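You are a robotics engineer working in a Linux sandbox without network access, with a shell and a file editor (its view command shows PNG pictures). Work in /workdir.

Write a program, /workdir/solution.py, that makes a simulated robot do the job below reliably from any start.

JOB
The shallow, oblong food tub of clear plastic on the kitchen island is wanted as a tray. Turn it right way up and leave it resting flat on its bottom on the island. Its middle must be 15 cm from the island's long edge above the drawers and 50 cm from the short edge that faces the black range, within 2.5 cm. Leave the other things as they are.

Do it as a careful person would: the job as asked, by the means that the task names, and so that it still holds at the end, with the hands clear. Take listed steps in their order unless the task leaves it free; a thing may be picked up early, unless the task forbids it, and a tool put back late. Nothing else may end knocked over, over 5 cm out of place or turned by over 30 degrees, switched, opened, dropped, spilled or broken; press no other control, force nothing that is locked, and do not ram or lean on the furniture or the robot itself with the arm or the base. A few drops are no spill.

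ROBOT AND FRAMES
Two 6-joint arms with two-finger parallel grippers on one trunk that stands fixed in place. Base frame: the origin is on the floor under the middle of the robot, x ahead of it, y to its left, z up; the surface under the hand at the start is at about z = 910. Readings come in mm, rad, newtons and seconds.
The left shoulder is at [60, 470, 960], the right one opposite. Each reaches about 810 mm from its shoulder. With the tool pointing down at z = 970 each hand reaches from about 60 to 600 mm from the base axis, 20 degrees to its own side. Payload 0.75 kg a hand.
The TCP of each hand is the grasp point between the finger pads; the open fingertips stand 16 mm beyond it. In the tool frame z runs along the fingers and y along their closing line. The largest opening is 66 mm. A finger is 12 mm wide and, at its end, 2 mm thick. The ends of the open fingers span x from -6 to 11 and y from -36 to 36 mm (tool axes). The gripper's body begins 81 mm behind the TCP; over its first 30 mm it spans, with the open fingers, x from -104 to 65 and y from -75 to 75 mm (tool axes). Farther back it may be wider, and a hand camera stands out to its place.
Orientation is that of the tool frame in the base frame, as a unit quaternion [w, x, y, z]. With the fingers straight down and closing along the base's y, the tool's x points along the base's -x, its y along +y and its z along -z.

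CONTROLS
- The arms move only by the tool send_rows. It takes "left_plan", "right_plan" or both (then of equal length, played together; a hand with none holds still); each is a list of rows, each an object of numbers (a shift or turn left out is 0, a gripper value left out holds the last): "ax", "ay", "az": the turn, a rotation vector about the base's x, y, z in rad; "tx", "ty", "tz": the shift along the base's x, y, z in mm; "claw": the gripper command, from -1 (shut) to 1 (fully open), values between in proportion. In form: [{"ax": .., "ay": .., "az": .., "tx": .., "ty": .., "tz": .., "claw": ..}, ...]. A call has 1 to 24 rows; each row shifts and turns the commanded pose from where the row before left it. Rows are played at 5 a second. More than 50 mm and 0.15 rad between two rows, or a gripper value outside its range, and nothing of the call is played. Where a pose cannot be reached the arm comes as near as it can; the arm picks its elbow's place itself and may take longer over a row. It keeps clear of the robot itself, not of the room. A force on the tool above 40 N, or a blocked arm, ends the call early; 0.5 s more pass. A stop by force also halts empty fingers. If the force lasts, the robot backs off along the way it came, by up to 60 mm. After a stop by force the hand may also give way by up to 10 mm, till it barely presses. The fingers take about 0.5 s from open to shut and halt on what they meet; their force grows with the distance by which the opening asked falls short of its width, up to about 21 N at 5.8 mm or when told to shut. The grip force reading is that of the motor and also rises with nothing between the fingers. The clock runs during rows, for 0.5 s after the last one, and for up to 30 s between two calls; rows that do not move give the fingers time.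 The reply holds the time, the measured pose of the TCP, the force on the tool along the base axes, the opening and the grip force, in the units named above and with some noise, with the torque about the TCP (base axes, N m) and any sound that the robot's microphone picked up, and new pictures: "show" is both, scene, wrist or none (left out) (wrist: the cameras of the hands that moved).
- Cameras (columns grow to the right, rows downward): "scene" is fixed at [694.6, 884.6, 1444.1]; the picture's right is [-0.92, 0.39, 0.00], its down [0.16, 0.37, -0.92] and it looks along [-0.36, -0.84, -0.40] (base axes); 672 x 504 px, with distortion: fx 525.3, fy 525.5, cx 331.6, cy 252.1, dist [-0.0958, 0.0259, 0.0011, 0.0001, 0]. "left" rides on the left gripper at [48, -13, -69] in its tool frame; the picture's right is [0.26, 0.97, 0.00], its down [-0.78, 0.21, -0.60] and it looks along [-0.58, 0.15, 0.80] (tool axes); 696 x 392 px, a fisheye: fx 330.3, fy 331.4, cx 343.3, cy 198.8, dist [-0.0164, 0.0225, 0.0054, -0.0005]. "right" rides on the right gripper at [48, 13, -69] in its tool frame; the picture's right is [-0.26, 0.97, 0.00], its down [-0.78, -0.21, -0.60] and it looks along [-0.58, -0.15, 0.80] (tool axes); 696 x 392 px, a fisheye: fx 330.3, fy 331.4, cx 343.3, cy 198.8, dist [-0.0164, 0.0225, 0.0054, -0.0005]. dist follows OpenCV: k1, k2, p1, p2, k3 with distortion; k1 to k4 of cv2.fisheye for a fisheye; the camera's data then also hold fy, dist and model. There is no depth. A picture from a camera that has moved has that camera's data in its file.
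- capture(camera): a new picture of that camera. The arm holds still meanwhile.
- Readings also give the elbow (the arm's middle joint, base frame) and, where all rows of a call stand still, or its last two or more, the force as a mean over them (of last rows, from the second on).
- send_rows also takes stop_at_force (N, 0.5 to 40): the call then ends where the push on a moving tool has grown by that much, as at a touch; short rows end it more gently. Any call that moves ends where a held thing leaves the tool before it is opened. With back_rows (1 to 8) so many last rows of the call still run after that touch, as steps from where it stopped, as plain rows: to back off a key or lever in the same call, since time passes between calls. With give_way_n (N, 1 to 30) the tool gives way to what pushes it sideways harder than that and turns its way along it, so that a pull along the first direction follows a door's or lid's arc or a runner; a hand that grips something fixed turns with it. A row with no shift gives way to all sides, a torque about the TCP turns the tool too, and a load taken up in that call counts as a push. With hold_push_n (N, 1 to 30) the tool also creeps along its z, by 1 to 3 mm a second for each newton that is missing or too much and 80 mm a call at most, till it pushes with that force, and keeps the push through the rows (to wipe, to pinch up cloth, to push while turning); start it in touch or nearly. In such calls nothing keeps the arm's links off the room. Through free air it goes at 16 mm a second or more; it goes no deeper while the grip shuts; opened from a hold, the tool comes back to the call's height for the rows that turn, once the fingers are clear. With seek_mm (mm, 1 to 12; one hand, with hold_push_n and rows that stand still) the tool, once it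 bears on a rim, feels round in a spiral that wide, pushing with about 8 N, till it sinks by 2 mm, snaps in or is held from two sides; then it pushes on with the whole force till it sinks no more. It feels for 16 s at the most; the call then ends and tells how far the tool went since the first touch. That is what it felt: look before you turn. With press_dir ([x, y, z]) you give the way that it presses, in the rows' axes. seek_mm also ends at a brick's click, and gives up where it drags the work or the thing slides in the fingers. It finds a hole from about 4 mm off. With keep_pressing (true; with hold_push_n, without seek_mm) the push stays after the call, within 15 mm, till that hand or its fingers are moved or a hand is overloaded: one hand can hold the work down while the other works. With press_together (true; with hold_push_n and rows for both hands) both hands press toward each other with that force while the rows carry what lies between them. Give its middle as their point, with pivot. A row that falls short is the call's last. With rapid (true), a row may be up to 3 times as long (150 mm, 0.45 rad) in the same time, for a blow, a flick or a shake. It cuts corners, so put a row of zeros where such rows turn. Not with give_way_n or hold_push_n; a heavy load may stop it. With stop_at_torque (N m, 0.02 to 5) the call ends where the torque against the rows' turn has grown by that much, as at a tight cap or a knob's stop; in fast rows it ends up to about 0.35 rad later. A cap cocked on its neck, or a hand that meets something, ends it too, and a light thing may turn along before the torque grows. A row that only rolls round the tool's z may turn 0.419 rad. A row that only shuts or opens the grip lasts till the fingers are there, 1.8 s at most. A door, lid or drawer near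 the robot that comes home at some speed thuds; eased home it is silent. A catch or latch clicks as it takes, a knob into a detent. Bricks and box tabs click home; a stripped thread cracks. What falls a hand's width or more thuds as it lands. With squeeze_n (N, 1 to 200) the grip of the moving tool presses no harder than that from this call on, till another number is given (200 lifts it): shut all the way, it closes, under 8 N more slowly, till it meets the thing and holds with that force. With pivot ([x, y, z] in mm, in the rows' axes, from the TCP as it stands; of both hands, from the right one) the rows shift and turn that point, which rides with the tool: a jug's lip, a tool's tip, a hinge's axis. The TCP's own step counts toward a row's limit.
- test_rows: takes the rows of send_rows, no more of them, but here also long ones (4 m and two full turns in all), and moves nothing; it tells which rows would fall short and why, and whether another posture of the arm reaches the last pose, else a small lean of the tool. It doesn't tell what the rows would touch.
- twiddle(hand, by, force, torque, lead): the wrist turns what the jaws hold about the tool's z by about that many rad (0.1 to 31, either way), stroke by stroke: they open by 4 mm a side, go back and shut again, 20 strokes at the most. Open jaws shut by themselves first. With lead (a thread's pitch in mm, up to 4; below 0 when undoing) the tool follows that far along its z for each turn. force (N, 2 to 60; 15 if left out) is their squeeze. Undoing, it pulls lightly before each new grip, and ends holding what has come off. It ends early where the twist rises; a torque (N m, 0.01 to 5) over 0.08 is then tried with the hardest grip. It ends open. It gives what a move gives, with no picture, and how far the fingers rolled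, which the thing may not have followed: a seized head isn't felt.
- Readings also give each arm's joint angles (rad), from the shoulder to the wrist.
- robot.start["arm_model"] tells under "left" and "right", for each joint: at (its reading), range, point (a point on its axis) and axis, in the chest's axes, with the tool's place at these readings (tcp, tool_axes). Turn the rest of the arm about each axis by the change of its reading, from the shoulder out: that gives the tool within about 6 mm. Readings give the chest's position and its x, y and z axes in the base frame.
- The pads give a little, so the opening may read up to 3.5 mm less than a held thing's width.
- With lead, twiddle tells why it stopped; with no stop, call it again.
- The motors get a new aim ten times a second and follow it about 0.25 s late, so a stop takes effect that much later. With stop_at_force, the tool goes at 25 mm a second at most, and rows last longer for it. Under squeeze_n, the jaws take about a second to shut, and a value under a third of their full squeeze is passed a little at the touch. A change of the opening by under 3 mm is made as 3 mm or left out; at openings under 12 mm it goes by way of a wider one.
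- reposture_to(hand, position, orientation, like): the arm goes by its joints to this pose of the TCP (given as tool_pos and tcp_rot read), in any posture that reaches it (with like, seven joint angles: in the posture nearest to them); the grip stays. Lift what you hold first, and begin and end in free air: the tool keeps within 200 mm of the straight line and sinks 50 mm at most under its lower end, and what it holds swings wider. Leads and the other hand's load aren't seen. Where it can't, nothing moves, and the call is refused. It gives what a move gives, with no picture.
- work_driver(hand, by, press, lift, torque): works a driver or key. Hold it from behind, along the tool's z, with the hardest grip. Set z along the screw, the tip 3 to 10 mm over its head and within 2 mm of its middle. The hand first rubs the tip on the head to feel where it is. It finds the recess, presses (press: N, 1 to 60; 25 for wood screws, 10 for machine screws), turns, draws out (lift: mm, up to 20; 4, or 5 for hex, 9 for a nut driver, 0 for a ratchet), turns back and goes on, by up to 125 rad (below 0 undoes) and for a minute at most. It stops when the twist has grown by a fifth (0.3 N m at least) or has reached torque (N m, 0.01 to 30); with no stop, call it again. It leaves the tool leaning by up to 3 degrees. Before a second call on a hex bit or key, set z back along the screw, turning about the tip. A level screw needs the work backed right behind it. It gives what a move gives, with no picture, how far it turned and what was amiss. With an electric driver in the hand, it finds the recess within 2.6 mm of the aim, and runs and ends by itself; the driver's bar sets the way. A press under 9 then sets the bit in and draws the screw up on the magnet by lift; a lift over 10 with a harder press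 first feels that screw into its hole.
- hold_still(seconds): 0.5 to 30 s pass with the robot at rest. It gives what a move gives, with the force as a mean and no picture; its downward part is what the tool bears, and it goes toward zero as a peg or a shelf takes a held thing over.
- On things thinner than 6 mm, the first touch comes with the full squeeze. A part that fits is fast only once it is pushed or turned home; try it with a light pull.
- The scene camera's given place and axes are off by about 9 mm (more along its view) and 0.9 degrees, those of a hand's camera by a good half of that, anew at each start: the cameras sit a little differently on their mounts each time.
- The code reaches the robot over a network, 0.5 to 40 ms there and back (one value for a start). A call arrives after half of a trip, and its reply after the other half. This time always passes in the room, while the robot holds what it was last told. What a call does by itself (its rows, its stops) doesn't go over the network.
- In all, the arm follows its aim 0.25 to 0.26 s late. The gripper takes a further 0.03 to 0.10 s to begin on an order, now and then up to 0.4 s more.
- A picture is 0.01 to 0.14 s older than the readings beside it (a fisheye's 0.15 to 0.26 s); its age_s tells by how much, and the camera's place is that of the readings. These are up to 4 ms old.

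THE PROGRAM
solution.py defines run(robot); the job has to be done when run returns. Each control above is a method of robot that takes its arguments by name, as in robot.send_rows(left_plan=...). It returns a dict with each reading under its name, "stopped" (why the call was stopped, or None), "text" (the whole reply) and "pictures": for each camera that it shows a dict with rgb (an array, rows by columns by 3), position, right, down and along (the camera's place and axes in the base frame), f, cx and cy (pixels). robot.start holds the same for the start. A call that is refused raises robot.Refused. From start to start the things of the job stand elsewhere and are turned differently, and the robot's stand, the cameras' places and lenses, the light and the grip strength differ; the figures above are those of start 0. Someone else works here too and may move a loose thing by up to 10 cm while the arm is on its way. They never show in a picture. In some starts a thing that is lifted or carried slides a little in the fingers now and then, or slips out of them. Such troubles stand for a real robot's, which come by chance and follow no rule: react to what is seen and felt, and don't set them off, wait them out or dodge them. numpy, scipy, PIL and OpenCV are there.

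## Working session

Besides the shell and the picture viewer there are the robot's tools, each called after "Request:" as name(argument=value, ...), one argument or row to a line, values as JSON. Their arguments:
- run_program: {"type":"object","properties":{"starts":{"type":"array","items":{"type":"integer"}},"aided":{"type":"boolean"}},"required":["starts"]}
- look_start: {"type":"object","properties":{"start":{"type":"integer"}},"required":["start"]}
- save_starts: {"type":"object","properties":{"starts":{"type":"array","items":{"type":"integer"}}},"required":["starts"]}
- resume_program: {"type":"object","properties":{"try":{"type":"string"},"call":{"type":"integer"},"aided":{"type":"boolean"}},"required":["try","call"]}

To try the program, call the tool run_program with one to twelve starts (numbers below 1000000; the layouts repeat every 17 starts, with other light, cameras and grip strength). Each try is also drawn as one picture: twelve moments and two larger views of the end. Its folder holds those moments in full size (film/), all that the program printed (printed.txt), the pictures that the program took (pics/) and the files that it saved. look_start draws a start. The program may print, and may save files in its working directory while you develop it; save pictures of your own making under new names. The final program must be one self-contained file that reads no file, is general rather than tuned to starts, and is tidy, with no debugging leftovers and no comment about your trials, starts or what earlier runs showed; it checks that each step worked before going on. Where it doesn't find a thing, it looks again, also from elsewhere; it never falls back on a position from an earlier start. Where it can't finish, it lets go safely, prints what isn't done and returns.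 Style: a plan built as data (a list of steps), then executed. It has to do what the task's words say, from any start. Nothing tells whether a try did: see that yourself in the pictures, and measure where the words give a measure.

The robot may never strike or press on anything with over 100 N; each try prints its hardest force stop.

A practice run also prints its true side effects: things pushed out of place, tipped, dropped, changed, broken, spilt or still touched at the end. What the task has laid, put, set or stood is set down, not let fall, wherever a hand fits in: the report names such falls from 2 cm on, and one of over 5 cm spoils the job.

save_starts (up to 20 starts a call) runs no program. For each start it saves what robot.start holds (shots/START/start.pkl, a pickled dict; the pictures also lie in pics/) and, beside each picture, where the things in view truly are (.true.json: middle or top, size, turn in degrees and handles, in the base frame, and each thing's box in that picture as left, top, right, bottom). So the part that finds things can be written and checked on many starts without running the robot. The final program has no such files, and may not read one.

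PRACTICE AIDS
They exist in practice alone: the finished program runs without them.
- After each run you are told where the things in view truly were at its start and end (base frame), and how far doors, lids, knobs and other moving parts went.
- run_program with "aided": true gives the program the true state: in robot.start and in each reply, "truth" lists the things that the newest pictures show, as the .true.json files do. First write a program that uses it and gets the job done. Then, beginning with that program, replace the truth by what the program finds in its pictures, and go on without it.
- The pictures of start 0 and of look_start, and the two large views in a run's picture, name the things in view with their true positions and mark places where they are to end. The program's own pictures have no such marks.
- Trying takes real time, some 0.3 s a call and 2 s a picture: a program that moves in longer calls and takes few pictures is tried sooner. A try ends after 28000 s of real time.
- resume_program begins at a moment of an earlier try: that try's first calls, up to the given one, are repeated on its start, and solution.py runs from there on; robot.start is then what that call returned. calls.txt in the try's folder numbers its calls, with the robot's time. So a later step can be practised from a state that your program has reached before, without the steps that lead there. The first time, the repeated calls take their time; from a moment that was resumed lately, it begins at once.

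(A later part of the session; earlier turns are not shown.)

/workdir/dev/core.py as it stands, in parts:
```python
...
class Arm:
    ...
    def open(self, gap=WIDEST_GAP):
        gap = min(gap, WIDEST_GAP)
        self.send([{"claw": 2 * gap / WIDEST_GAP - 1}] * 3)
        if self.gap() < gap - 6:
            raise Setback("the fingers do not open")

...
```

```bash
cd /workdir/runs; python3 - <<'E'
import glob,re,numpy as np
true=[];false=[]
for d in sorted(glob.glob('01[0-589]_start*')):
    if d=='011_start3': continue
    L=open(d+'/out.txt').read().splitlines()
    for i,l in enumerate(L):
        if l.startswith('   search n=2') and '(' in l:
            c=[tuple(map(float,m)) for m in re.findall(r'\((-?\d+),(-?\d+)\) yaw (-?\d+) tilt (\d+) s (-?[\d.]+)',l)]
            nxt=next(x for x in L[i:] if x.startswith(('find the tub','look at the tub')))
            m=re.search(r'\(\[([-\d.]+), ([-\d.]+), ([-\d.]+)\], ([-\d.]+), (\d+)\)',nxt)
            if not m: continue
            tx,ty,_,_,tt=map(float,m.groups()); b=c[0]; s2=c[1][4] if len(c)>1 else 0
            (true if np.hypot(b[0]-tx,b[1]-ty)<25 and abs(b[3]-tt)<12 else false).append((b[4],s2,d,b[:4],(tx,ty,tt)))
print(len(true),len(false))
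for x in sorted(true)[:8]: print('true',x)
for x in sorted(false)[::-1][:8]: print('false',x)
E
cd /workdir; cp dev/core.py solution.py; awk 'length>120' solution.py | wc -l
```

```text
227 4
true (0.4, 0.23, '019_start31337', (667.0, 202.0, 90.0, 90.0), (667.0, 200.0, 90.0))
true (0.5, 0.29, '019_start31337', (668.0, 202.0, 90.0, 90.0), (667.0, 200.0, 90.0))
true (0.51, 0.3, '019_start13', (663.0, 157.0, 90.0, 90.0), (667.0, 150.0, 90.0))
true (0.52, 0.43, '019_start31337', (667.0, 201.0, 89.0, 90.0), (667.0, 200.0, 90.0))
true (0.53, 0.35, '019_start16', (606.0, 193.0, 89.0, 90.0), (617.0, 200.0, 90.0))
true (0.53, 0.36, '019_start31337', (668.0, 201.0, 90.0, 90.0), (667.0, 200.0, 90.0))
true (0.54, 0.34, '018_start31337', (669.0, 201.0, 90.0, 90.0), (667.0, 200.0, 90.0))
true (0.55, 0.36, '018_start31337', (668.0, 201.0, 90.0, 90.0), (667.0, 200.0, 90.0))
false (0.33, 0.19, '019_start31337', (903.0, -424.0, 49.0, 90.0), (667.0, 200.0, 90.0))
false (0.28, 0.26, '019_start31337', (896.0, -428.0, 48.0, 90.0), (667.0, 200.0, 90.0))
false (0.22, 0.21, '019_start2013', (782.0, -227.0, 108.0, 0.0), (617.0, 250.0, 90.0))
false (0.2, 0.18, '019_start2013', (838.0, -273.0, 27.0, 90.0), (617.0, 250.0, 90.0))
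0
```

Request:
run_program(
  starts=[60001,60002,60003,60004,60005,60006,60007,60008,60009,60010,60011,60012],
)

```text
start 60001: the program ran to its end; ended at 62 s after 30 calls; force stops 0; side effects: none; picture: runs/020_start60001/film.png
truly, at the start (base frame, mm): clear food tub middle [617.0, 200.0, 965.0], turned 89.0 degrees; island far edge top [395.0, -140.0, 910.0], turned 90.0 degrees
truly, at the end (base frame, mm): clear food tub middle [411.0, -33.0, 930.0], turned 139.0 degrees; island far edge top [395.0, -140.0, 910.0], turned 90.0 degrees
truly, parts that move: island right cabinet drawer slides from 0 (shut) to 490 (open) mm: 0 at the start, 0 to 0 on the way, 0 at the end; shampoo pump bottle pump slides from 0 (shut) to 13 (open) mm: -0 at the start, -0 to -0 on the way, -0 at the end
Done: the tub rests flat on its bottom, 1 mm from its place.

start 60002: the program ran to its end; ended at 63 s after 30 calls; force stops 0; side effects: none; picture: runs/020_start60002/film.png
truly, at the start (base frame, mm): clear food tub middle [617.0, 250.0, 965.0], turned 89.0 degrees; island far edge top [395.0, -90.0, 910.0], turned 90.0 degrees
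truly, at the end (base frame, mm): clear food tub middle [409.0, 16.0, 930.0], turned 129.0 degrees; island far edge top [395.0, -90.0, 910.0], turned 90.0 degrees
truly, parts that move: island right cabinet drawer slides from 0 (shut) to 490 (open) mm: 0 at the start, 0 to 0 on the way, 0 at the end; shampoo pump bottle pump slides from 0 (shut) to 13 (open) mm: -0 at the start, -0 to -0 on the way, -0 at the end
Done: the tub rests flat on its bottom, 4 mm from its place.

start 60003: the program ran to its end; ended at 62 s after 30 calls; force stops 0; side effects: none; picture: runs/020_start60003/film.png
truly, at the start (base frame, mm): clear food tub middle [617.0, 150.0, 965.0], turned 89.0 degrees; island far edge top [395.0, -190.0, 910.0], turned 90.0 degrees
truly, at the end (base frame, mm): clear food tub middle [409.0, -83.0, 930.0], turned 149.0 degrees; island far edge top [395.0, -190.0, 910.0], turned 90.0 degrees
truly, parts that move: island right cabinet drawer slides from 0 (shut) to 490 (open) mm: 0 at the start, 0 to 0 on the way, 0 at the end; shampoo pump bottle pump slides from 0 (shut) to 13 (open) mm: -0 at the start, -0 to -0 on the way, -0 at the end
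Done: the tub rests flat on its bottom, 2 mm from its place.

start 60004: the program ran to its end; ended at 61 s after 30 calls; force stops 0; side effects: none; picture: runs/020_start60004/film.png
truly, at the start (base frame, mm): clear food tub middle [617.0, 200.0, 965.0], turned 89.0 degrees; island far edge top [395.0, -140.0, 910.0], turned 90.0 degrees; sugar bowl middle [654.0, -300.0, 944.0], turned 165.0 degrees; spray bottle middle [729.0, -466.0, 1015.0], turned -170.0 degrees
truly, at the end (base frame, mm): clear food tub middle [410.0, -32.0, 930.0], turned 139.0 degrees; island far edge top [395.0, -140.0, 910.0], turned 90.0 degrees; sugar bowl middle [654.0, -300.0, 944.0], turned 165.0 degrees; spray bottle middle [729.0, -466.0, 1015.0], turned -170.0 degrees
truly, parts that move: island right cabinet drawer slides from 0 (shut) to 490 (open) mm: 0 at the start, 0 to 0 on the way, 0 at the end; shampoo pump bottle pump slides from 0 (shut) to 13 (open) mm: -0 at the start, -0 to -0 on the way, -0 at the end
Done: the tub rests flat on its bottom, 2 mm from its place.

start 60005: the program ran to its end; ended at 68 s after 32 calls; force stops 0; side effects: none; picture: runs/020_start60005/film.png
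truly, at the start (base frame, mm): clear food tub middle [617.0, 200.0, 965.0], turned 89.0 degrees; island far edge top [395.0, -140.0, 910.0], turned 90.0 degrees
truly, at the end (base frame, mm): clear food tub middle [406.0, -32.0, 930.0], turned 139.0 degrees; island far edge top [395.0, -140.0, 910.0], turned 90.0 degrees
truly, parts that move: island right cabinet drawer slides from 0 (shut) to 490 (open) mm: 0 at the start, 0 to 0 on the way, 0 at the end; shampoo pump bottle pump slides from 0 (shut) to 13 (open) mm: -0 at the start, -0 to -0 on the way, -0 at the end
Done: the tub rests flat on its bottom, 6 mm from its place.

start 60006: the program ran to its end; ended at 63 s after 30 calls; force stops 0; side effects: none; picture: runs/020_start60006/film.png
truly, at the start (base frame, mm): clear food tub middle [667.0, 150.0, 965.0], turned 89.0 degrees; island far edge top [445.0, -190.0, 910.0], turned 90.0 degrees
truly, at the end (base frame, mm): clear food tub middle [458.0, -85.0, 930.0], turned 168.0 degrees; island far edge top [445.0, -190.0, 910.0], turned 90.0 degrees
truly, parts that move: island right cabinet drawer slides from 0 (shut) to 490 (open) mm: 0 at the start, 0 to 0 on the way, 0 at the end; shampoo pump bottle pump slides from 0 (shut) to 13 (open) mm: -0 at the start, -0 to -0 on the way, -0 at the end
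Done: the tub rests flat on its bottom, 4 mm from its place.

start 60007: the program ran to its end; ended at 61 s after 30 calls; force stops 0; side effects: none; picture: runs/020_start60007/film.png
truly, at the start (base frame, mm): clear food tub middle [617.0, 200.0, 965.0], turned 89.0 degrees; island far edge top [395.0, -140.0, 910.0], turned 90.0 degrees
truly, at the end (base frame, mm): clear food tub middle [404.0, -32.0, 930.0], turned 138.0 degrees; island far edge top [395.0, -140.0, 910.0], turned 90.0 degrees
truly, parts that move: island right cabinet drawer slides from 0 (shut) to 490 (open) mm: 0 at the start, 0 to 0 on the way, 0 at the end; shampoo pump bottle pump slides from 0 (shut) to 13 (open) mm: -0 at the start, -0 to -0 on the way, -0 at the end
Done: the tub rests flat on its bottom, 8 mm from its place.

start 60008: the program ran to its end; ended at 62 s after 30 calls; force stops 0; side effects: none; picture: runs/020_start60008/film.png
truly, at the start (base frame, mm): clear food tub middle [617.0, 150.0, 965.0], turned 89.0 degrees; island far edge top [395.0, -190.0, 910.0], turned 90.0 degrees
truly, at the end (base frame, mm): clear food tub middle [407.0, -82.0, 930.0], turned 148.0 degrees; island far edge top [395.0, -190.0, 910.0], turned 90.0 degrees
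truly, parts that move: island right cabinet drawer slides from 0 (shut) to 490 (open) mm: 0 at the start, 0 to 0 on the way, 0 at the end; shampoo pump bottle pump slides from 0 (shut) to 13 (open) mm: -0 at the start, -0 to -0 on the way, -0 at the end
Done: the tub rests flat on its bottom, 4 mm from its place.

start 60009: the program ran to its end; ended at 63 s after 30 calls; force stops 0; side effects: none; picture: runs/020_start60009/film.png
truly, at the start (base frame, mm): clear food tub middle [617.0, 200.0, 965.0], turned 89.0 degrees; island far edge top [395.0, -140.0, 910.0], turned 90.0 degrees; spray bottle middle [672.0, -466.0, 1015.0], turned -170.0 degrees; sugar bowl middle [597.0, -300.0, 944.0], turned 165.0 degrees; third spray bottle trigger middle [702.0, -461.0, 1076.0], turned to -0.0 degrees (shut 0.0, open 20.0); pen middle [684.0, -388.0, 984.0], turned 90.0 degrees
truly, at the end (base frame, mm): clear food tub middle [403.0, -38.0, 930.0], turned 139.0 degrees; island far edge top [395.0, -140.0, 910.0], turned 90.0 degrees; spray bottle middle [672.0, -466.0, 1015.0], turned -170.0 degrees; sugar bowl middle [597.0, -300.0, 944.0], turned 165.0 degrees; third spray bottle trigger middle [702.0, -461.0, 1076.0], turned to -0.0 degrees (shut 0.0, open 20.0); pen middle [684.0, -388.0, 984.0], turned 90.0 degrees
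truly, parts that move: third spray bottle trigger turns from 0 (shut) to 20 (open) degrees: -0 at the start, -0 to -0 on the way, -0 at the end; shampoo pump bottle pump slides from 0 (shut) to 13 (open) mm: -0 at the start, -0 to -0 on the way, -0 at the end
Done: the tub rests flat on its bottom, 10 mm from its place.

start 60010: the program ran to its end; ended at 62 s after 30 calls; force stops 0; side effects: none; picture: runs/020_start60010/film.png
truly, at the start (base frame, mm): clear food tub middle [617.0, 200.0, 965.0], turned 89.0 degrees; island far edge top [395.0, -140.0, 910.0], turned 90.0 degrees; sugar bowl middle [656.0, -300.0, 944.0], turned 165.0 degrees
truly, at the end (base frame, mm): clear food tub middle [407.0, -32.0, 930.0], turned 139.0 degrees; island far edge top [395.0, -140.0, 910.0], turned 90.0 degrees; sugar bowl middle [656.0, -300.0, 944.0], turned 165.0 degrees
truly, parts that move: shampoo pump bottle pump slides from 0 (shut) to 13 (open) mm: -0 at the start, -0 to -0 on the way, -0 at the end
Done: the tub rests flat on its bottom, 5 mm from its place.

start 60011: the program ran to its end; ended at 61 s after 30 calls; force stops 0; side effects: none; picture: runs/020_start60011/film.png
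truly, at the start (base frame, mm): clear food tub middle [617.0, 200.0, 965.0], turned 89.0 degrees; island far edge top [395.0, -140.0, 910.0], turned 90.0 degrees
truly, at the end (base frame, mm): clear food tub middle [407.0, -34.0, 930.0], turned 139.0 degrees; island far edge top [395.0, -140.0, 910.0], turned 90.0 degrees
truly, parts that move: shampoo pump bottle pump slides from 0 (shut) to 13 (open) mm: -0 at the start, -0 to -0 on the way, -0 at the end
Done: the tub rests flat on its bottom, 5 mm from its place.

start 60012: the program ran to its end; ended at 62 s after 30 calls; force stops 0; side effects: none; picture: runs/020_start60012/film.png
truly, at the start (base frame, mm): clear food tub middle [617.0, 200.0, 965.0], turned 89.0 degrees; island far edge top [395.0, -140.0, 910.0], turned 90.0 degrees
truly, at the end (base frame, mm): clear food tub middle [407.0, -30.0, 930.0], turned 138.0 degrees; island far edge top [395.0, -140.0, 910.0], turned 90.0 degrees
truly, parts that move: shampoo pump bottle pump slides from 0 (shut) to 13 (open) mm: -0 at the start, -0 to -0 on the way, -0 at the end
Done: the tub rests flat on its bottom, 6 mm from its place.
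```

```bash
cd /workdir; cmp solution.py dev/core.py && echo same; wc -l solution.py; ls runs | tail -14; ls runs/020_start60005 runs/020_start60005/pics; cat runs/020_start60005/calls.txt; echo; cat runs/020_start60005/printed.txt; echo ---; cat runs/020_start60004/calls.txt
```

```text
same
937 solution.py
019_start31337
019_start5
020_start60001
020_start60002
020_start60003
020_start60004
020_start60005
020_start60006
020_start60007
020_start60008
020_start60009
020_start60010
020_start60011
020_start60012
runs/020_start60005:
calls.txt
film
film.png
pics
printed.txt
solution.py

runs/020_start60005/pics:
000_left.json
000_left.png
000_right.json
000_right.png
000_scene.json
000_scene.png
002_left.json
002_left.png
005_left.json
005_left.png
007_left.json
007_left.png
010_left.json
010_left.png
012_left.json
012_left.png
016_left.json
016_left.png
018_left.json
018_left.png
021_left.json
021_left.png
037_left.json
037_left.png
040_left.json
040_left.png
1 3.2 s send_rows
2 3.2 s capture
3 5.2 s send_rows
4 5.2 s capture
5 7.7 s send_rows
6 7.7 s capture
7 10.9 s send_rows
8 10.9 s capture
9 14.8 s send_rows
10 14.8 s capture
11 22.8 s send_rows
12 24.1 s send_rows
13 24.1 s capture
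14 27.1 s send_rows
15 27.1 s capture
16 29.8 s send_rows
17 29.8 s capture
18 33.1 s send_rows
19 34.6 s send_rows
20 36.8 s send_rows
21 42.1 s send_rows
22 43.3 s send_rows
23 46.0 s send_rows
24 47.3 s send_rows
25 49.5 s send_rows
26 51.2 s send_rows
27 52.5 s send_rows
28 56.7 s send_rows
29 56.7 s capture
30 61.0 s send_rows
31 61.0 s capture
32 67.5 s send_rows

Done: the tub rests flat on its bottom, 6 mm from its place.
---
1 3.1 s send_rows
2 3.1 s capture
3 5.1 s send_rows
4 5.1 s capture
5 7.5 s send_rows
6 7.5 s capture
7 11.6 s send_rows
8 11.6 s capture
9 19.2 s send_rows
10 20.3 s send_rows
11 20.4 s capture
12 23.0 s send_rows
13 23.0 s capture
14 25.4 s send_rows
15 25.4 s capture
16 28.5 s send_rows
17 30.0 s send_rows
18 32.1 s send_rows
19 37.4 s send_rows
20 38.6 s send_rows
21 41.3 s send_rows
22 42.4 s send_rows
23 44.5 s send_rows
24 46.2 s send_rows
25 47.6 s send_rows
26 51.7 s send_rows
27 51.7 s capture
28 55.6 s send_rows
29 55.6 s capture
30 61.4 s send_rows
```

```bash
cd /workdir; sed -n 1,420p solution.py
```

```text
"""Turn the clear food tub right way up and set it down at its place on the kitchen island.

The wrist cameras do the measuring. The speckle of the counter ties their pictures together, which
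also brings out the errors of the arm's joints. The island's edges and the tub are then fitted to the
pictures by their outlines. One hand pinches a wall of the tub, turns it upright low over the counter
and sets it down. The steps are listed in PLAN; after a setback the hand lets go and the plan starts
again from what is seen then. Lengths are in mm and angles in rad.
"""
import contextlib
import itertools
from collections import namedtuple

import cv2
import numpy as np
from scipy.optimize import least_squares
from scipy.spatial.transform import Rotation

X, Y, UP = np.eye(3)
LEVEL = X + Y

# The island's frame lies at the corner between the edge over the drawers and the edge that faces
# the range, on the robot's left. Its x points into the top, its y toward the range.
TOP = 910.0
BEVEL = 8.0
PLACE = np.array([150.0, -500.0, 0.0])
PLACE_TOLERANCE = 13.0

# The tub's frame lies at its middle. Its x runs along it, its z out of the opening.
HALF = np.array([85.0, 55.0, 20.0])
CORNER_RADIUS = 13.0
STANDING = np.pi / 2

ATTEMPTS = 7


class Setback(Exception):
    """A step did not work out."""


# ---------------------------------------------------------------------------------------- geometry

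def length(vectors):
    return np.linalg.norm(vectors, axis=-1)


def unit(vectors):
    return vectors / np.maximum(length(vectors), 1e-9)[..., None]


def turn(vector):
    return cv2.Rodrigues(np.asarray(vector, float))[0]


def span(middle, reach, step):
    return middle + np.arange(-round(reach / step), round(reach / step) + 1) * step


def grid(*spans):
    """All combinations of the values of the spans, one to a row."""
    return np.stack(np.meshgrid(*spans, indexing="ij"), -1).reshape(-1, len(spans))


def strung(corners, count):
    """Points along a chain of straight pieces, with the direction at each."""
    share = (np.arange(count)[:, None] + 0.5) / count
    points = [a + (b - a) * share for a, b in zip(corners, corners[1:])]
    return np.concatenate(points), np.repeat(unit(np.diff(corners, axis=0)), count, axis=0)


class Pose:
    """A rigid placement: the position p and the axes R, as columns."""

    def __init__(self, p, R):
        self.p, self.R = np.array(p, float), R

    def __matmul__(self, other):
        return Pose(self.apply(other.p), self.R @ other.R)

    def apply(self, points):
        return points @ self.R.T + self.p

    def inverse(self):
        return Pose(-self.p @ self.R, self.R.T)

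    def moved(self, shift, spin=(0, 0, 0)):
        return Pose(self.p + shift, turn(spin) @ self.R)

    def to(self, other):
        """The shift and the turn that lead from this pose to the other."""
        return other.p - self.p, Rotation.from_matrix(other.R @ self.R.T).as_rotvec()


def evenly(path, pace, turn_pace=0.12):
    """Poses along a path that lie no more than a pace apart."""
    steps = [a.to(b) for a, b in zip(path, path[1:])]
    effort = np.cumsum([0] + [max(length(shift) / pace, length(spin) / turn_pace, 1e-6) for shift, spin in steps])
    poses = []
    for mark in np.interp(np.linspace(0, effort[-1], int(effort[-1]) + 2), effort, range(len(path))):
        k = min(int(mark), len(steps) - 1)
        poses.append(path[k].moved(*(part * (mark - k) for part in steps[k])))
    return poses


# ---------------------------------------------------------------------------------------- pictures

FINGER = np.array([(24.5, 45, -38), (9.8, 34, 15), (0.5, 33, 15), (-10, 33, -46)])
FINGER_ROOT = np.array([(-30, 36, -110), (-30, 110, -110), (32, 110, -60), (30, 56, -42)])
COUNTER_SPOTS = grid(np.arange(25, 450, 12), np.arange(-900, -20, 12), [0.0])


def blur(image, sigma):
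    return cv2.GaussianBlur(image, (0, 0), sigma)


def sample(image, pixels):
    """The values of an image at an array of pixels; zero outside of it."""
    flat = pixels.reshape(-1, 2).astype(np.float32)
    padded = np.resize(flat, (len(flat) // 1000 + 1, 1000, 2))
    return cv2.remap(image, padded, None, cv2.INTER_LINEAR).ravel()[:len(flat)].reshape(pixels.shape[:-1])


class Camera:
    """A wrist camera: its lens, its place on the hand and the pixels that the open fingers leave free."""

    def __init__(self, picture, tool):
        self.focal = np.array([picture["f"], picture["fy"]])
        self.centre = np.array([picture["cx"], picture["cy"]])
        self.dist = list(picture["dist"])
        axes = np.column_stack([picture["right"], picture["down"], picture["along"]])
        told = tool.inverse() @ Pose(picture["position"], Rotation.from_matrix(axes).as_matrix())
        self.mount = self._fit_mount(picture["rgb"], told)
        self.free = self._free_pixels(picture["rgb"].shape[:2])

    def _radius(self, angle):
        return angle * np.polyval([*self.dist[3::-1], 1], angle ** 2)

    def pixels(self, local):
        """The pixels of points given in the camera's frame."""
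        off = np.maximum(np.hypot(local[..., 0], local[..., 1]), 1e-9)
        angle = np.minimum(np.arctan2(off, local[..., 2]), 1.6)
        return local[..., :2] * (self._radius(angle) / off)[..., None] * self.focal + self.centre

    def _fit_mount(self, rgb, told):
        """Shift the told mount till the outline of the dark fingers fits the picture."""
        warm = np.log(np.maximum((blur(rgb.astype(np.float32), 0.9) + 12) @ np.float32([1, 0, -0.5]), 8))
        shift = np.zeros(3)
        for reach, step, width in ((14, 2, 5), (3, 0.5, 2)):
            shifts = grid(*[span(s, reach, step) for s in shift])
            score = -0.002 * (length(shifts) / 5) ** 2
            for side in (-1, 1):
                points, along = strung(FINGER * (1, side, 1), 14)
                local = (points - told.p - shifts[:, None]) @ told.R
                pixels = self.pixels(local)
                out = unit(self.pixels(local + along @ told.R) - pixels)[..., ::-1] * (-side, side) * width
                score += np.tanh((sample(warm, pixels + out) - sample(warm, pixels - out)) / 0.8).mean(1) / 2
            shift = shifts[score.argmax()]
        return told.moved(shift)

    def _free_pixels(self, shape):
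        rows, columns = np.indices(shape)
        hidden = (np.hypot(columns - self.centre[0], rows - self.centre[1]) > 1.08 * self.focal[0]).astype(np.uint8)
        for side in (-1, 1):
            outline = strung(np.vstack([FINGER, FINGER_ROOT, FINGER[:1]]) * (1, side, 1), 25)[0]
            cv2.fillPoly(hidden, [self.pixels(self.mount.inverse().apply(outline)).round().astype(np.int32)], 1)
        return 1 - cv2.dilate(hidden, np.ones((11, 11))).astype(np.float32)


class View:
    """One wrist picture, with the arm's posture as read and the camera's true pose as far as known."""

    def __init__(self, arm, rgb, island):
        self.arm, self.camera = arm, arm.camera
        self.posture = arm.posture(arm.read_pose())
        self.pose = arm.pose() @ self.camera.mount
        rgb = rgb.astype(np.float32)
        smooth = blur(rgb, 0.9) + 12
        self.light = np.log(blur(rgb.mean(2), 0.8) + 12)
        self.pale = np.log(smooth[..., 2] / smooth[..., :2].mean(2))
        self.counter_pale = self._counter_pale(island)

    def _counter_pale(self, island):
        """The counter's colour, from spots on it nearby; while the island is unknown, from the whole picture."""
        if island:
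            spots = island.apply(COUNTER_SPOTS)
            pixels = self.project(spots[length(spots - self.pose.p) < 2.2 * (self.pose.p[2] - TOP)])
            pixels = pixels[self.shows(pixels) > 0.99]
            if len(pixels) > 15:
                return np.percentile(sample(self.pale, pixels), 15)
        return np.percentile(self.pale[self.camera.free > 0], 35)

    def project(self, points):
        return self.camera.pixels(self.pose.inverse().apply(points))

    def rays(self, points):
        return unit(self.pose.inverse().apply(points))

    def shows(self, pixels):
        return sample(self.camera.free, pixels)

    def bare(self, pixels):
        """1 where the pixels have the counter's colour, 0 where they are paler."""
        return np.clip((self.counter_pale + 0.22 - sample(self.pale, pixels)) / 0.12, 0, 1)


# ------------------------------------------------------------------------- tying pictures together

SPECKLE_STEP = 1.5
PATCH = 16
JOINT_SPREAD = np.array([0.008, 0.015, 0.015, 0.03, 0.03, 0.03])
VIEW_SPREAD = np.array([2, 2, 2, 0.01, 0.01, 0.01])

Link = namedtuple("Link", "first second first_rays second_rays")


def speckle_range(view):
    return 1.5 * (view.pose.p[2] - TOP)


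def speckle(view, spots):
    """The counter's fine pattern at a raster of spots, and which of them the view shows well."""
    pixels = view.project(spots)
    light = sample(view.light, pixels)
    fine = blur(light, 0.7) - blur(light, 3)
    shown = (view.shows(pixels) > 0.5) & (length(spots[..., :2] - view.pose.p[:2]) < speckle_range(view))
    return fine / np.sqrt(blur(fine ** 2, 5) + 1e-5), shown.astype(np.uint8)


def match_speckle(first, second, reach):
    """The spots of the counter that both views show, as a link; None if they are too few."""
    spots = np.dstack(np.meshgrid(*[span(m, speckle_range(second), SPECKLE_STEP) for m in second.pose.p[:2]], TOP))
    (image_a, shown_a), (image_b, shown_b) = speckle(first, spots), speckle(second, spots)
    usable = cv2.erode(shown_a & shown_b, np.ones((2 * PATCH, 2 * PATCH)))
    margin = PATCH + reach
    pairs = []
    for row, column in np.argwhere(usable[margin:-margin:PATCH, margin:-margin:PATCH]) * PATCH + margin:
        patch = image_a[row - PATCH:row + PATCH + 1, column - PATCH:column + PATCH + 1]
        window = image_b[row - margin:row + margin + 1, column - margin:column + margin + 1]
        likeness = cv2.matchTemplate(window, patch, cv2.TM_CCOEFF_NORMED)
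        _, best, _, (i, j) = cv2.minMaxLoc(likeness)
        if best > 0.42 and 0 < i < 2 * reach and 0 < j < 2 * reach:
            sides = np.array([likeness[j, i - 1:i + 2], likeness[j - 1:j + 2, i]])
            peak = (i, j) + (sides[:, 0] - sides[:, 2]) / (2 * sides @ (1, -2, 1) - 1e-9)
            pairs.append([spots[row, column], spots[row, column] + [*(peak - reach) * SPECKLE_STEP, 0]])
    if len(pairs) < 8:
        return None
    here, there = np.swapaxes(pairs, 0, 1)
    _, agree = cv2.estimateAffine2D(here[:, :2].copy(), there[:, :2].copy(), ransacReprojThreshold=1 + reach / 8)
    agree = agree.ravel() > 0
    return Link(first, second, first.rays(here[agree]), second.rays(there[agree])) if agree.sum() >= 8 else None


def link_misfit(link):
    eye, directions = link.first.pose.p, link.first_rays @ link.first.pose.R.T
    spots = eye + directions * ((TOP - eye[2]) / directions[:, 2:])
    return (link.second.rays(spots) - link.second_rays).ravel() / 0.002


class Chart:
    """The views of the island's edges and the latest other views, with the links between them."""

    def __init__(self):
        self.anchors, self.latest, self.links = [], [], []

    def add(self, view):
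        partners = self.anchors + self.latest[-1:]
        known = any(view.arm in (link.first.arm, link.second.arm) for link in self.links)
        self.latest = self.latest[-4:] + [view]
        kept = [link for link in self.links if {link.first, link.second} <= {*self.anchors, *self.latest}]
        for reach in (16,) if known else (40, 6):
            self.links = kept + list(filter(None, (match_speckle(other, view, reach) for other in partners)))
            self._adjust()

    def anchor_latest(self):
        self.anchors.append(self.latest.pop())

    def _adjust(self):
        """Find the joint errors, and a little play for each view, under which all links agree."""
        views = self.anchors + self.latest
        arms = list(dict.fromkeys(view.arm for view in views))
        spread = np.array([JOINT_SPREAD] * len(arms) + [VIEW_SPREAD] * len(views))

        def apply(values):
            blocks = values.reshape(-1, 6) * spread
            for arm, errors in zip(arms, blocks):
                arm.errors = errors
            for view, play in zip(views, blocks[len(arms):]):
                tool = view.arm.pose_at(view.posture + view.arm.errors)
                view.pose = tool.moved(play[:3], play[3:]) @ view.camera.mount
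            return np.concatenate([values, *map(link_misfit, self.links)])

        apply(least_squares(apply, np.zeros(spread.size), loss="soft_l1", ftol=1e-5, max_nfev=40).x)


# -------------------------------------------------------------------------------------- the island

def rim_support(views, points, inward, width):
    """How much like the rim of the counter each row of points looks, up to 1."""
    support, seen = 0, 0
    for view in views:
        outer, inner, deep = (view.project(points + inward * d) for d in (-width, width, width + 14))
        shown = view.shows(outer) * view.shows(deep)
        step = np.tanh((sample(view.pale, outer) - sample(view.pale, inner)) / 0.2)
        support = support + (shown * step * view.bare(deep)).sum(-1)
        seen = seen + shown.sum(-1)
    return support / (seen + 10)


def fit_island(views, island, yaw_reach, yaw_step, reach, step):
    """The island's frame near a given one, and the support of the weaker of its two edges.

    The colour changes where the pale bevel of the long edge begins, which is inside of the edge.
    """
    corner, offsets = island.apply(BEVEL * X), span(0, reach, step)[:, None]
    width = max(3, 1.75 * step)
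    fits = []
    for yaw in span(0, yaw_reach, yaw_step):
        axes = turn(UP * yaw) @ island.R
        x, y, _ = axes.T
        long = rim_support(views, corner + offsets[:, None] * x - np.linspace(30, 750, 60)[:, None] * y, x, width)
        short = rim_support(views, corner + offsets[:, None] * y + np.linspace(20, 420, 40)[:, None] * x, -y, width)
        found = corner + (offsets[long.argmax()] - BEVEL) * x + offsets[short.argmax()] * y
        fits.append(([long.max(), short.max()], Pose(found, axes)))
    supports, island = max(fits, key=lambda fit: sum(fit[0]))
    return island, min(supports)


def search_island(views):
    rough, _ = fit_island(views, Pose((300, 450, TOP), np.eye(3)), 0.3, 0.015, 200, 4)
    return refine_island(views, rough)


def refine_island(views, island):
    return fit_island(views, island, 0.016, 0.002, 10, 0.5)


# ----------------------------------------------------------------------------------------- the tub

class Tub(namedtuple("Tub", "place yaw tilt support", defaults=[0.0])):
    """How the tub rests: a tilt of 0 is flat on its bottom, STANDING is on a long side."""

    @property
    def pose(self):
        axes = turn(UP * self.yaw) @ turn(-X * self.tilt)
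        return Pose([*self.place[:2], TOP + np.abs(axes[2]) @ HALF], axes)


def tub_edges():
    """Points on the tub's edges: place, direction, the normals of both faces, and the length stood for."""
    angles = np.radians(np.arange(15, 360, 30))
    radial = np.column_stack([np.cos(angles), np.sin(angles), 0 * angles])
    ring = np.sign(radial) * (HALF - CORNER_RADIUS) + radial * CORNER_RADIUS * 1.03
    pieces = np.roll(ring, -1, 0) - ring
    normals = np.cross(unit(pieces), UP)
    edges = []
    for k, (start, piece) in enumerate(zip(ring, pieces)):
        count = int(np.ceil(length(piece) / 16))
        for share, side in itertools.product((np.arange(count) + 0.5) / count, (-UP, UP)):
            edges.append((start + piece * share + side * HALF, unit(piece), normals[k], side, length(piece) / count))
        edges += [(start + side * HALF / 2, UP, normals[k - 1], normals[k], HALF[2]) for side in (-UP, UP)]
    return [np.array(column, np.float32) for column in zip(*edges)]


TUB_EDGES = tub_edges()


def outline_support(views, axes, centres, width):
    """How well the views show a pale tub with these axes at each of the centres, up to 1."""
    points, along, first, second = (part @ axes.T.astype(np.float32) for part in TUB_EDGES[:4])
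    support, seen, whole = np.zeros((3, len(centres)))
    for view in views:
        sight = (centres - view.pose.p).astype(np.float32)[:, None] + points
        k, edge = np.nonzero((sight * first).sum(-1) * (sight * second).sum(-1) < 0)
        sight = sight[k, edge]
        out = np.cross(along[edge], sight)
        extent = TUB_EDGES[4][edge] * length(out) / length(sight) ** 2
        out = unit(out) * np.sign((out * (first + second)[edge]).sum(-1, keepdims=True))
        out *= np.maximum(width, 1.5 * length(sight) / view.camera.focal[0])[:, None]
        outer, inner = (view.camera.pixels((sight + side * out) @ view.pose.R) for side in (1, -1))
        shown = view.shows(outer) * view.shows(inner)
        step = np.tanh((sample(view.pale, inner) - sample(view.pale, outer)) / 0.25) - 0.3 * view.bare(inner)
        for total, values in ((support, shown * step), (seen, shown), (whole, 1)):
            total += np.bincount(k, extent * values, len(centres))
    return support / np.maximum(0.8 * seen + 0.2 * whole, 1e-6)


def rank_tubs(views, places, yaws, tilt, width):
    """For each place the best fitting tub, the best of all first. Leaning is less likely than resting."""
    poses = [Tub((0, 0), yaw, tilt).pose for yaw in yaws]
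    support = np.array([outline_support(views, pose.R, places + pose.p, width) for pose in poses])
    support -= 0.04 * (0 < tilt < STANDING)
    return [Tub(places[k], yaws[support[:, k].argmax()], tilt, support[:, k].max())
            for k in np.argsort(-support.max(0))]


def places_around(middle, reach, step):
    return grid(span(middle[0], reach, step), span(middle[1], reach, step), [0.0])


def refine_tub(views, tub):
    for step in (4, 1.5, 0.5):
        yaws = span(tub.yaw, step / 27, step / 81)
        tub = rank_tubs(views, places_around(tub.place, 3 * step, step), yaws, tub.tilt, max(step, 1.5))[0]
    return tub


def search_tub(views, middle, reach, tilts, yaws=None):
    """The ways of resting near the middle that fit the views best, the best of all first."""
    places = places_around(middle, reach, 10)
    rough = []
    for tilt in tilts:
        pixels = [view.project(places + Tub((0, 0), 0, tilt).pose.p) for view in views]
        likely = np.all([view.bare(p) * view.shows(p) < 0.5 for view, p in zip(views, pixels)], 0)
        likely &= np.any([sample(np.ones_like(view.pale), p) > 0 for view, p in zip(views, pixels)], 0)
        if likely.any():
            around = np.arange(32 if 0 < tilt < STANDING else 16) * np.pi / 16
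            ranked = rank_tubs(views, places[likely], around if yaws is None else yaws, tilt, 9)
            rough += apart(ranked, 3)
    rough.sort(key=lambda tub: -tub.support)
    return sorted((refine_tub(views, tub) for tub in rough[:8]), key=lambda tub: -tub.support)
```

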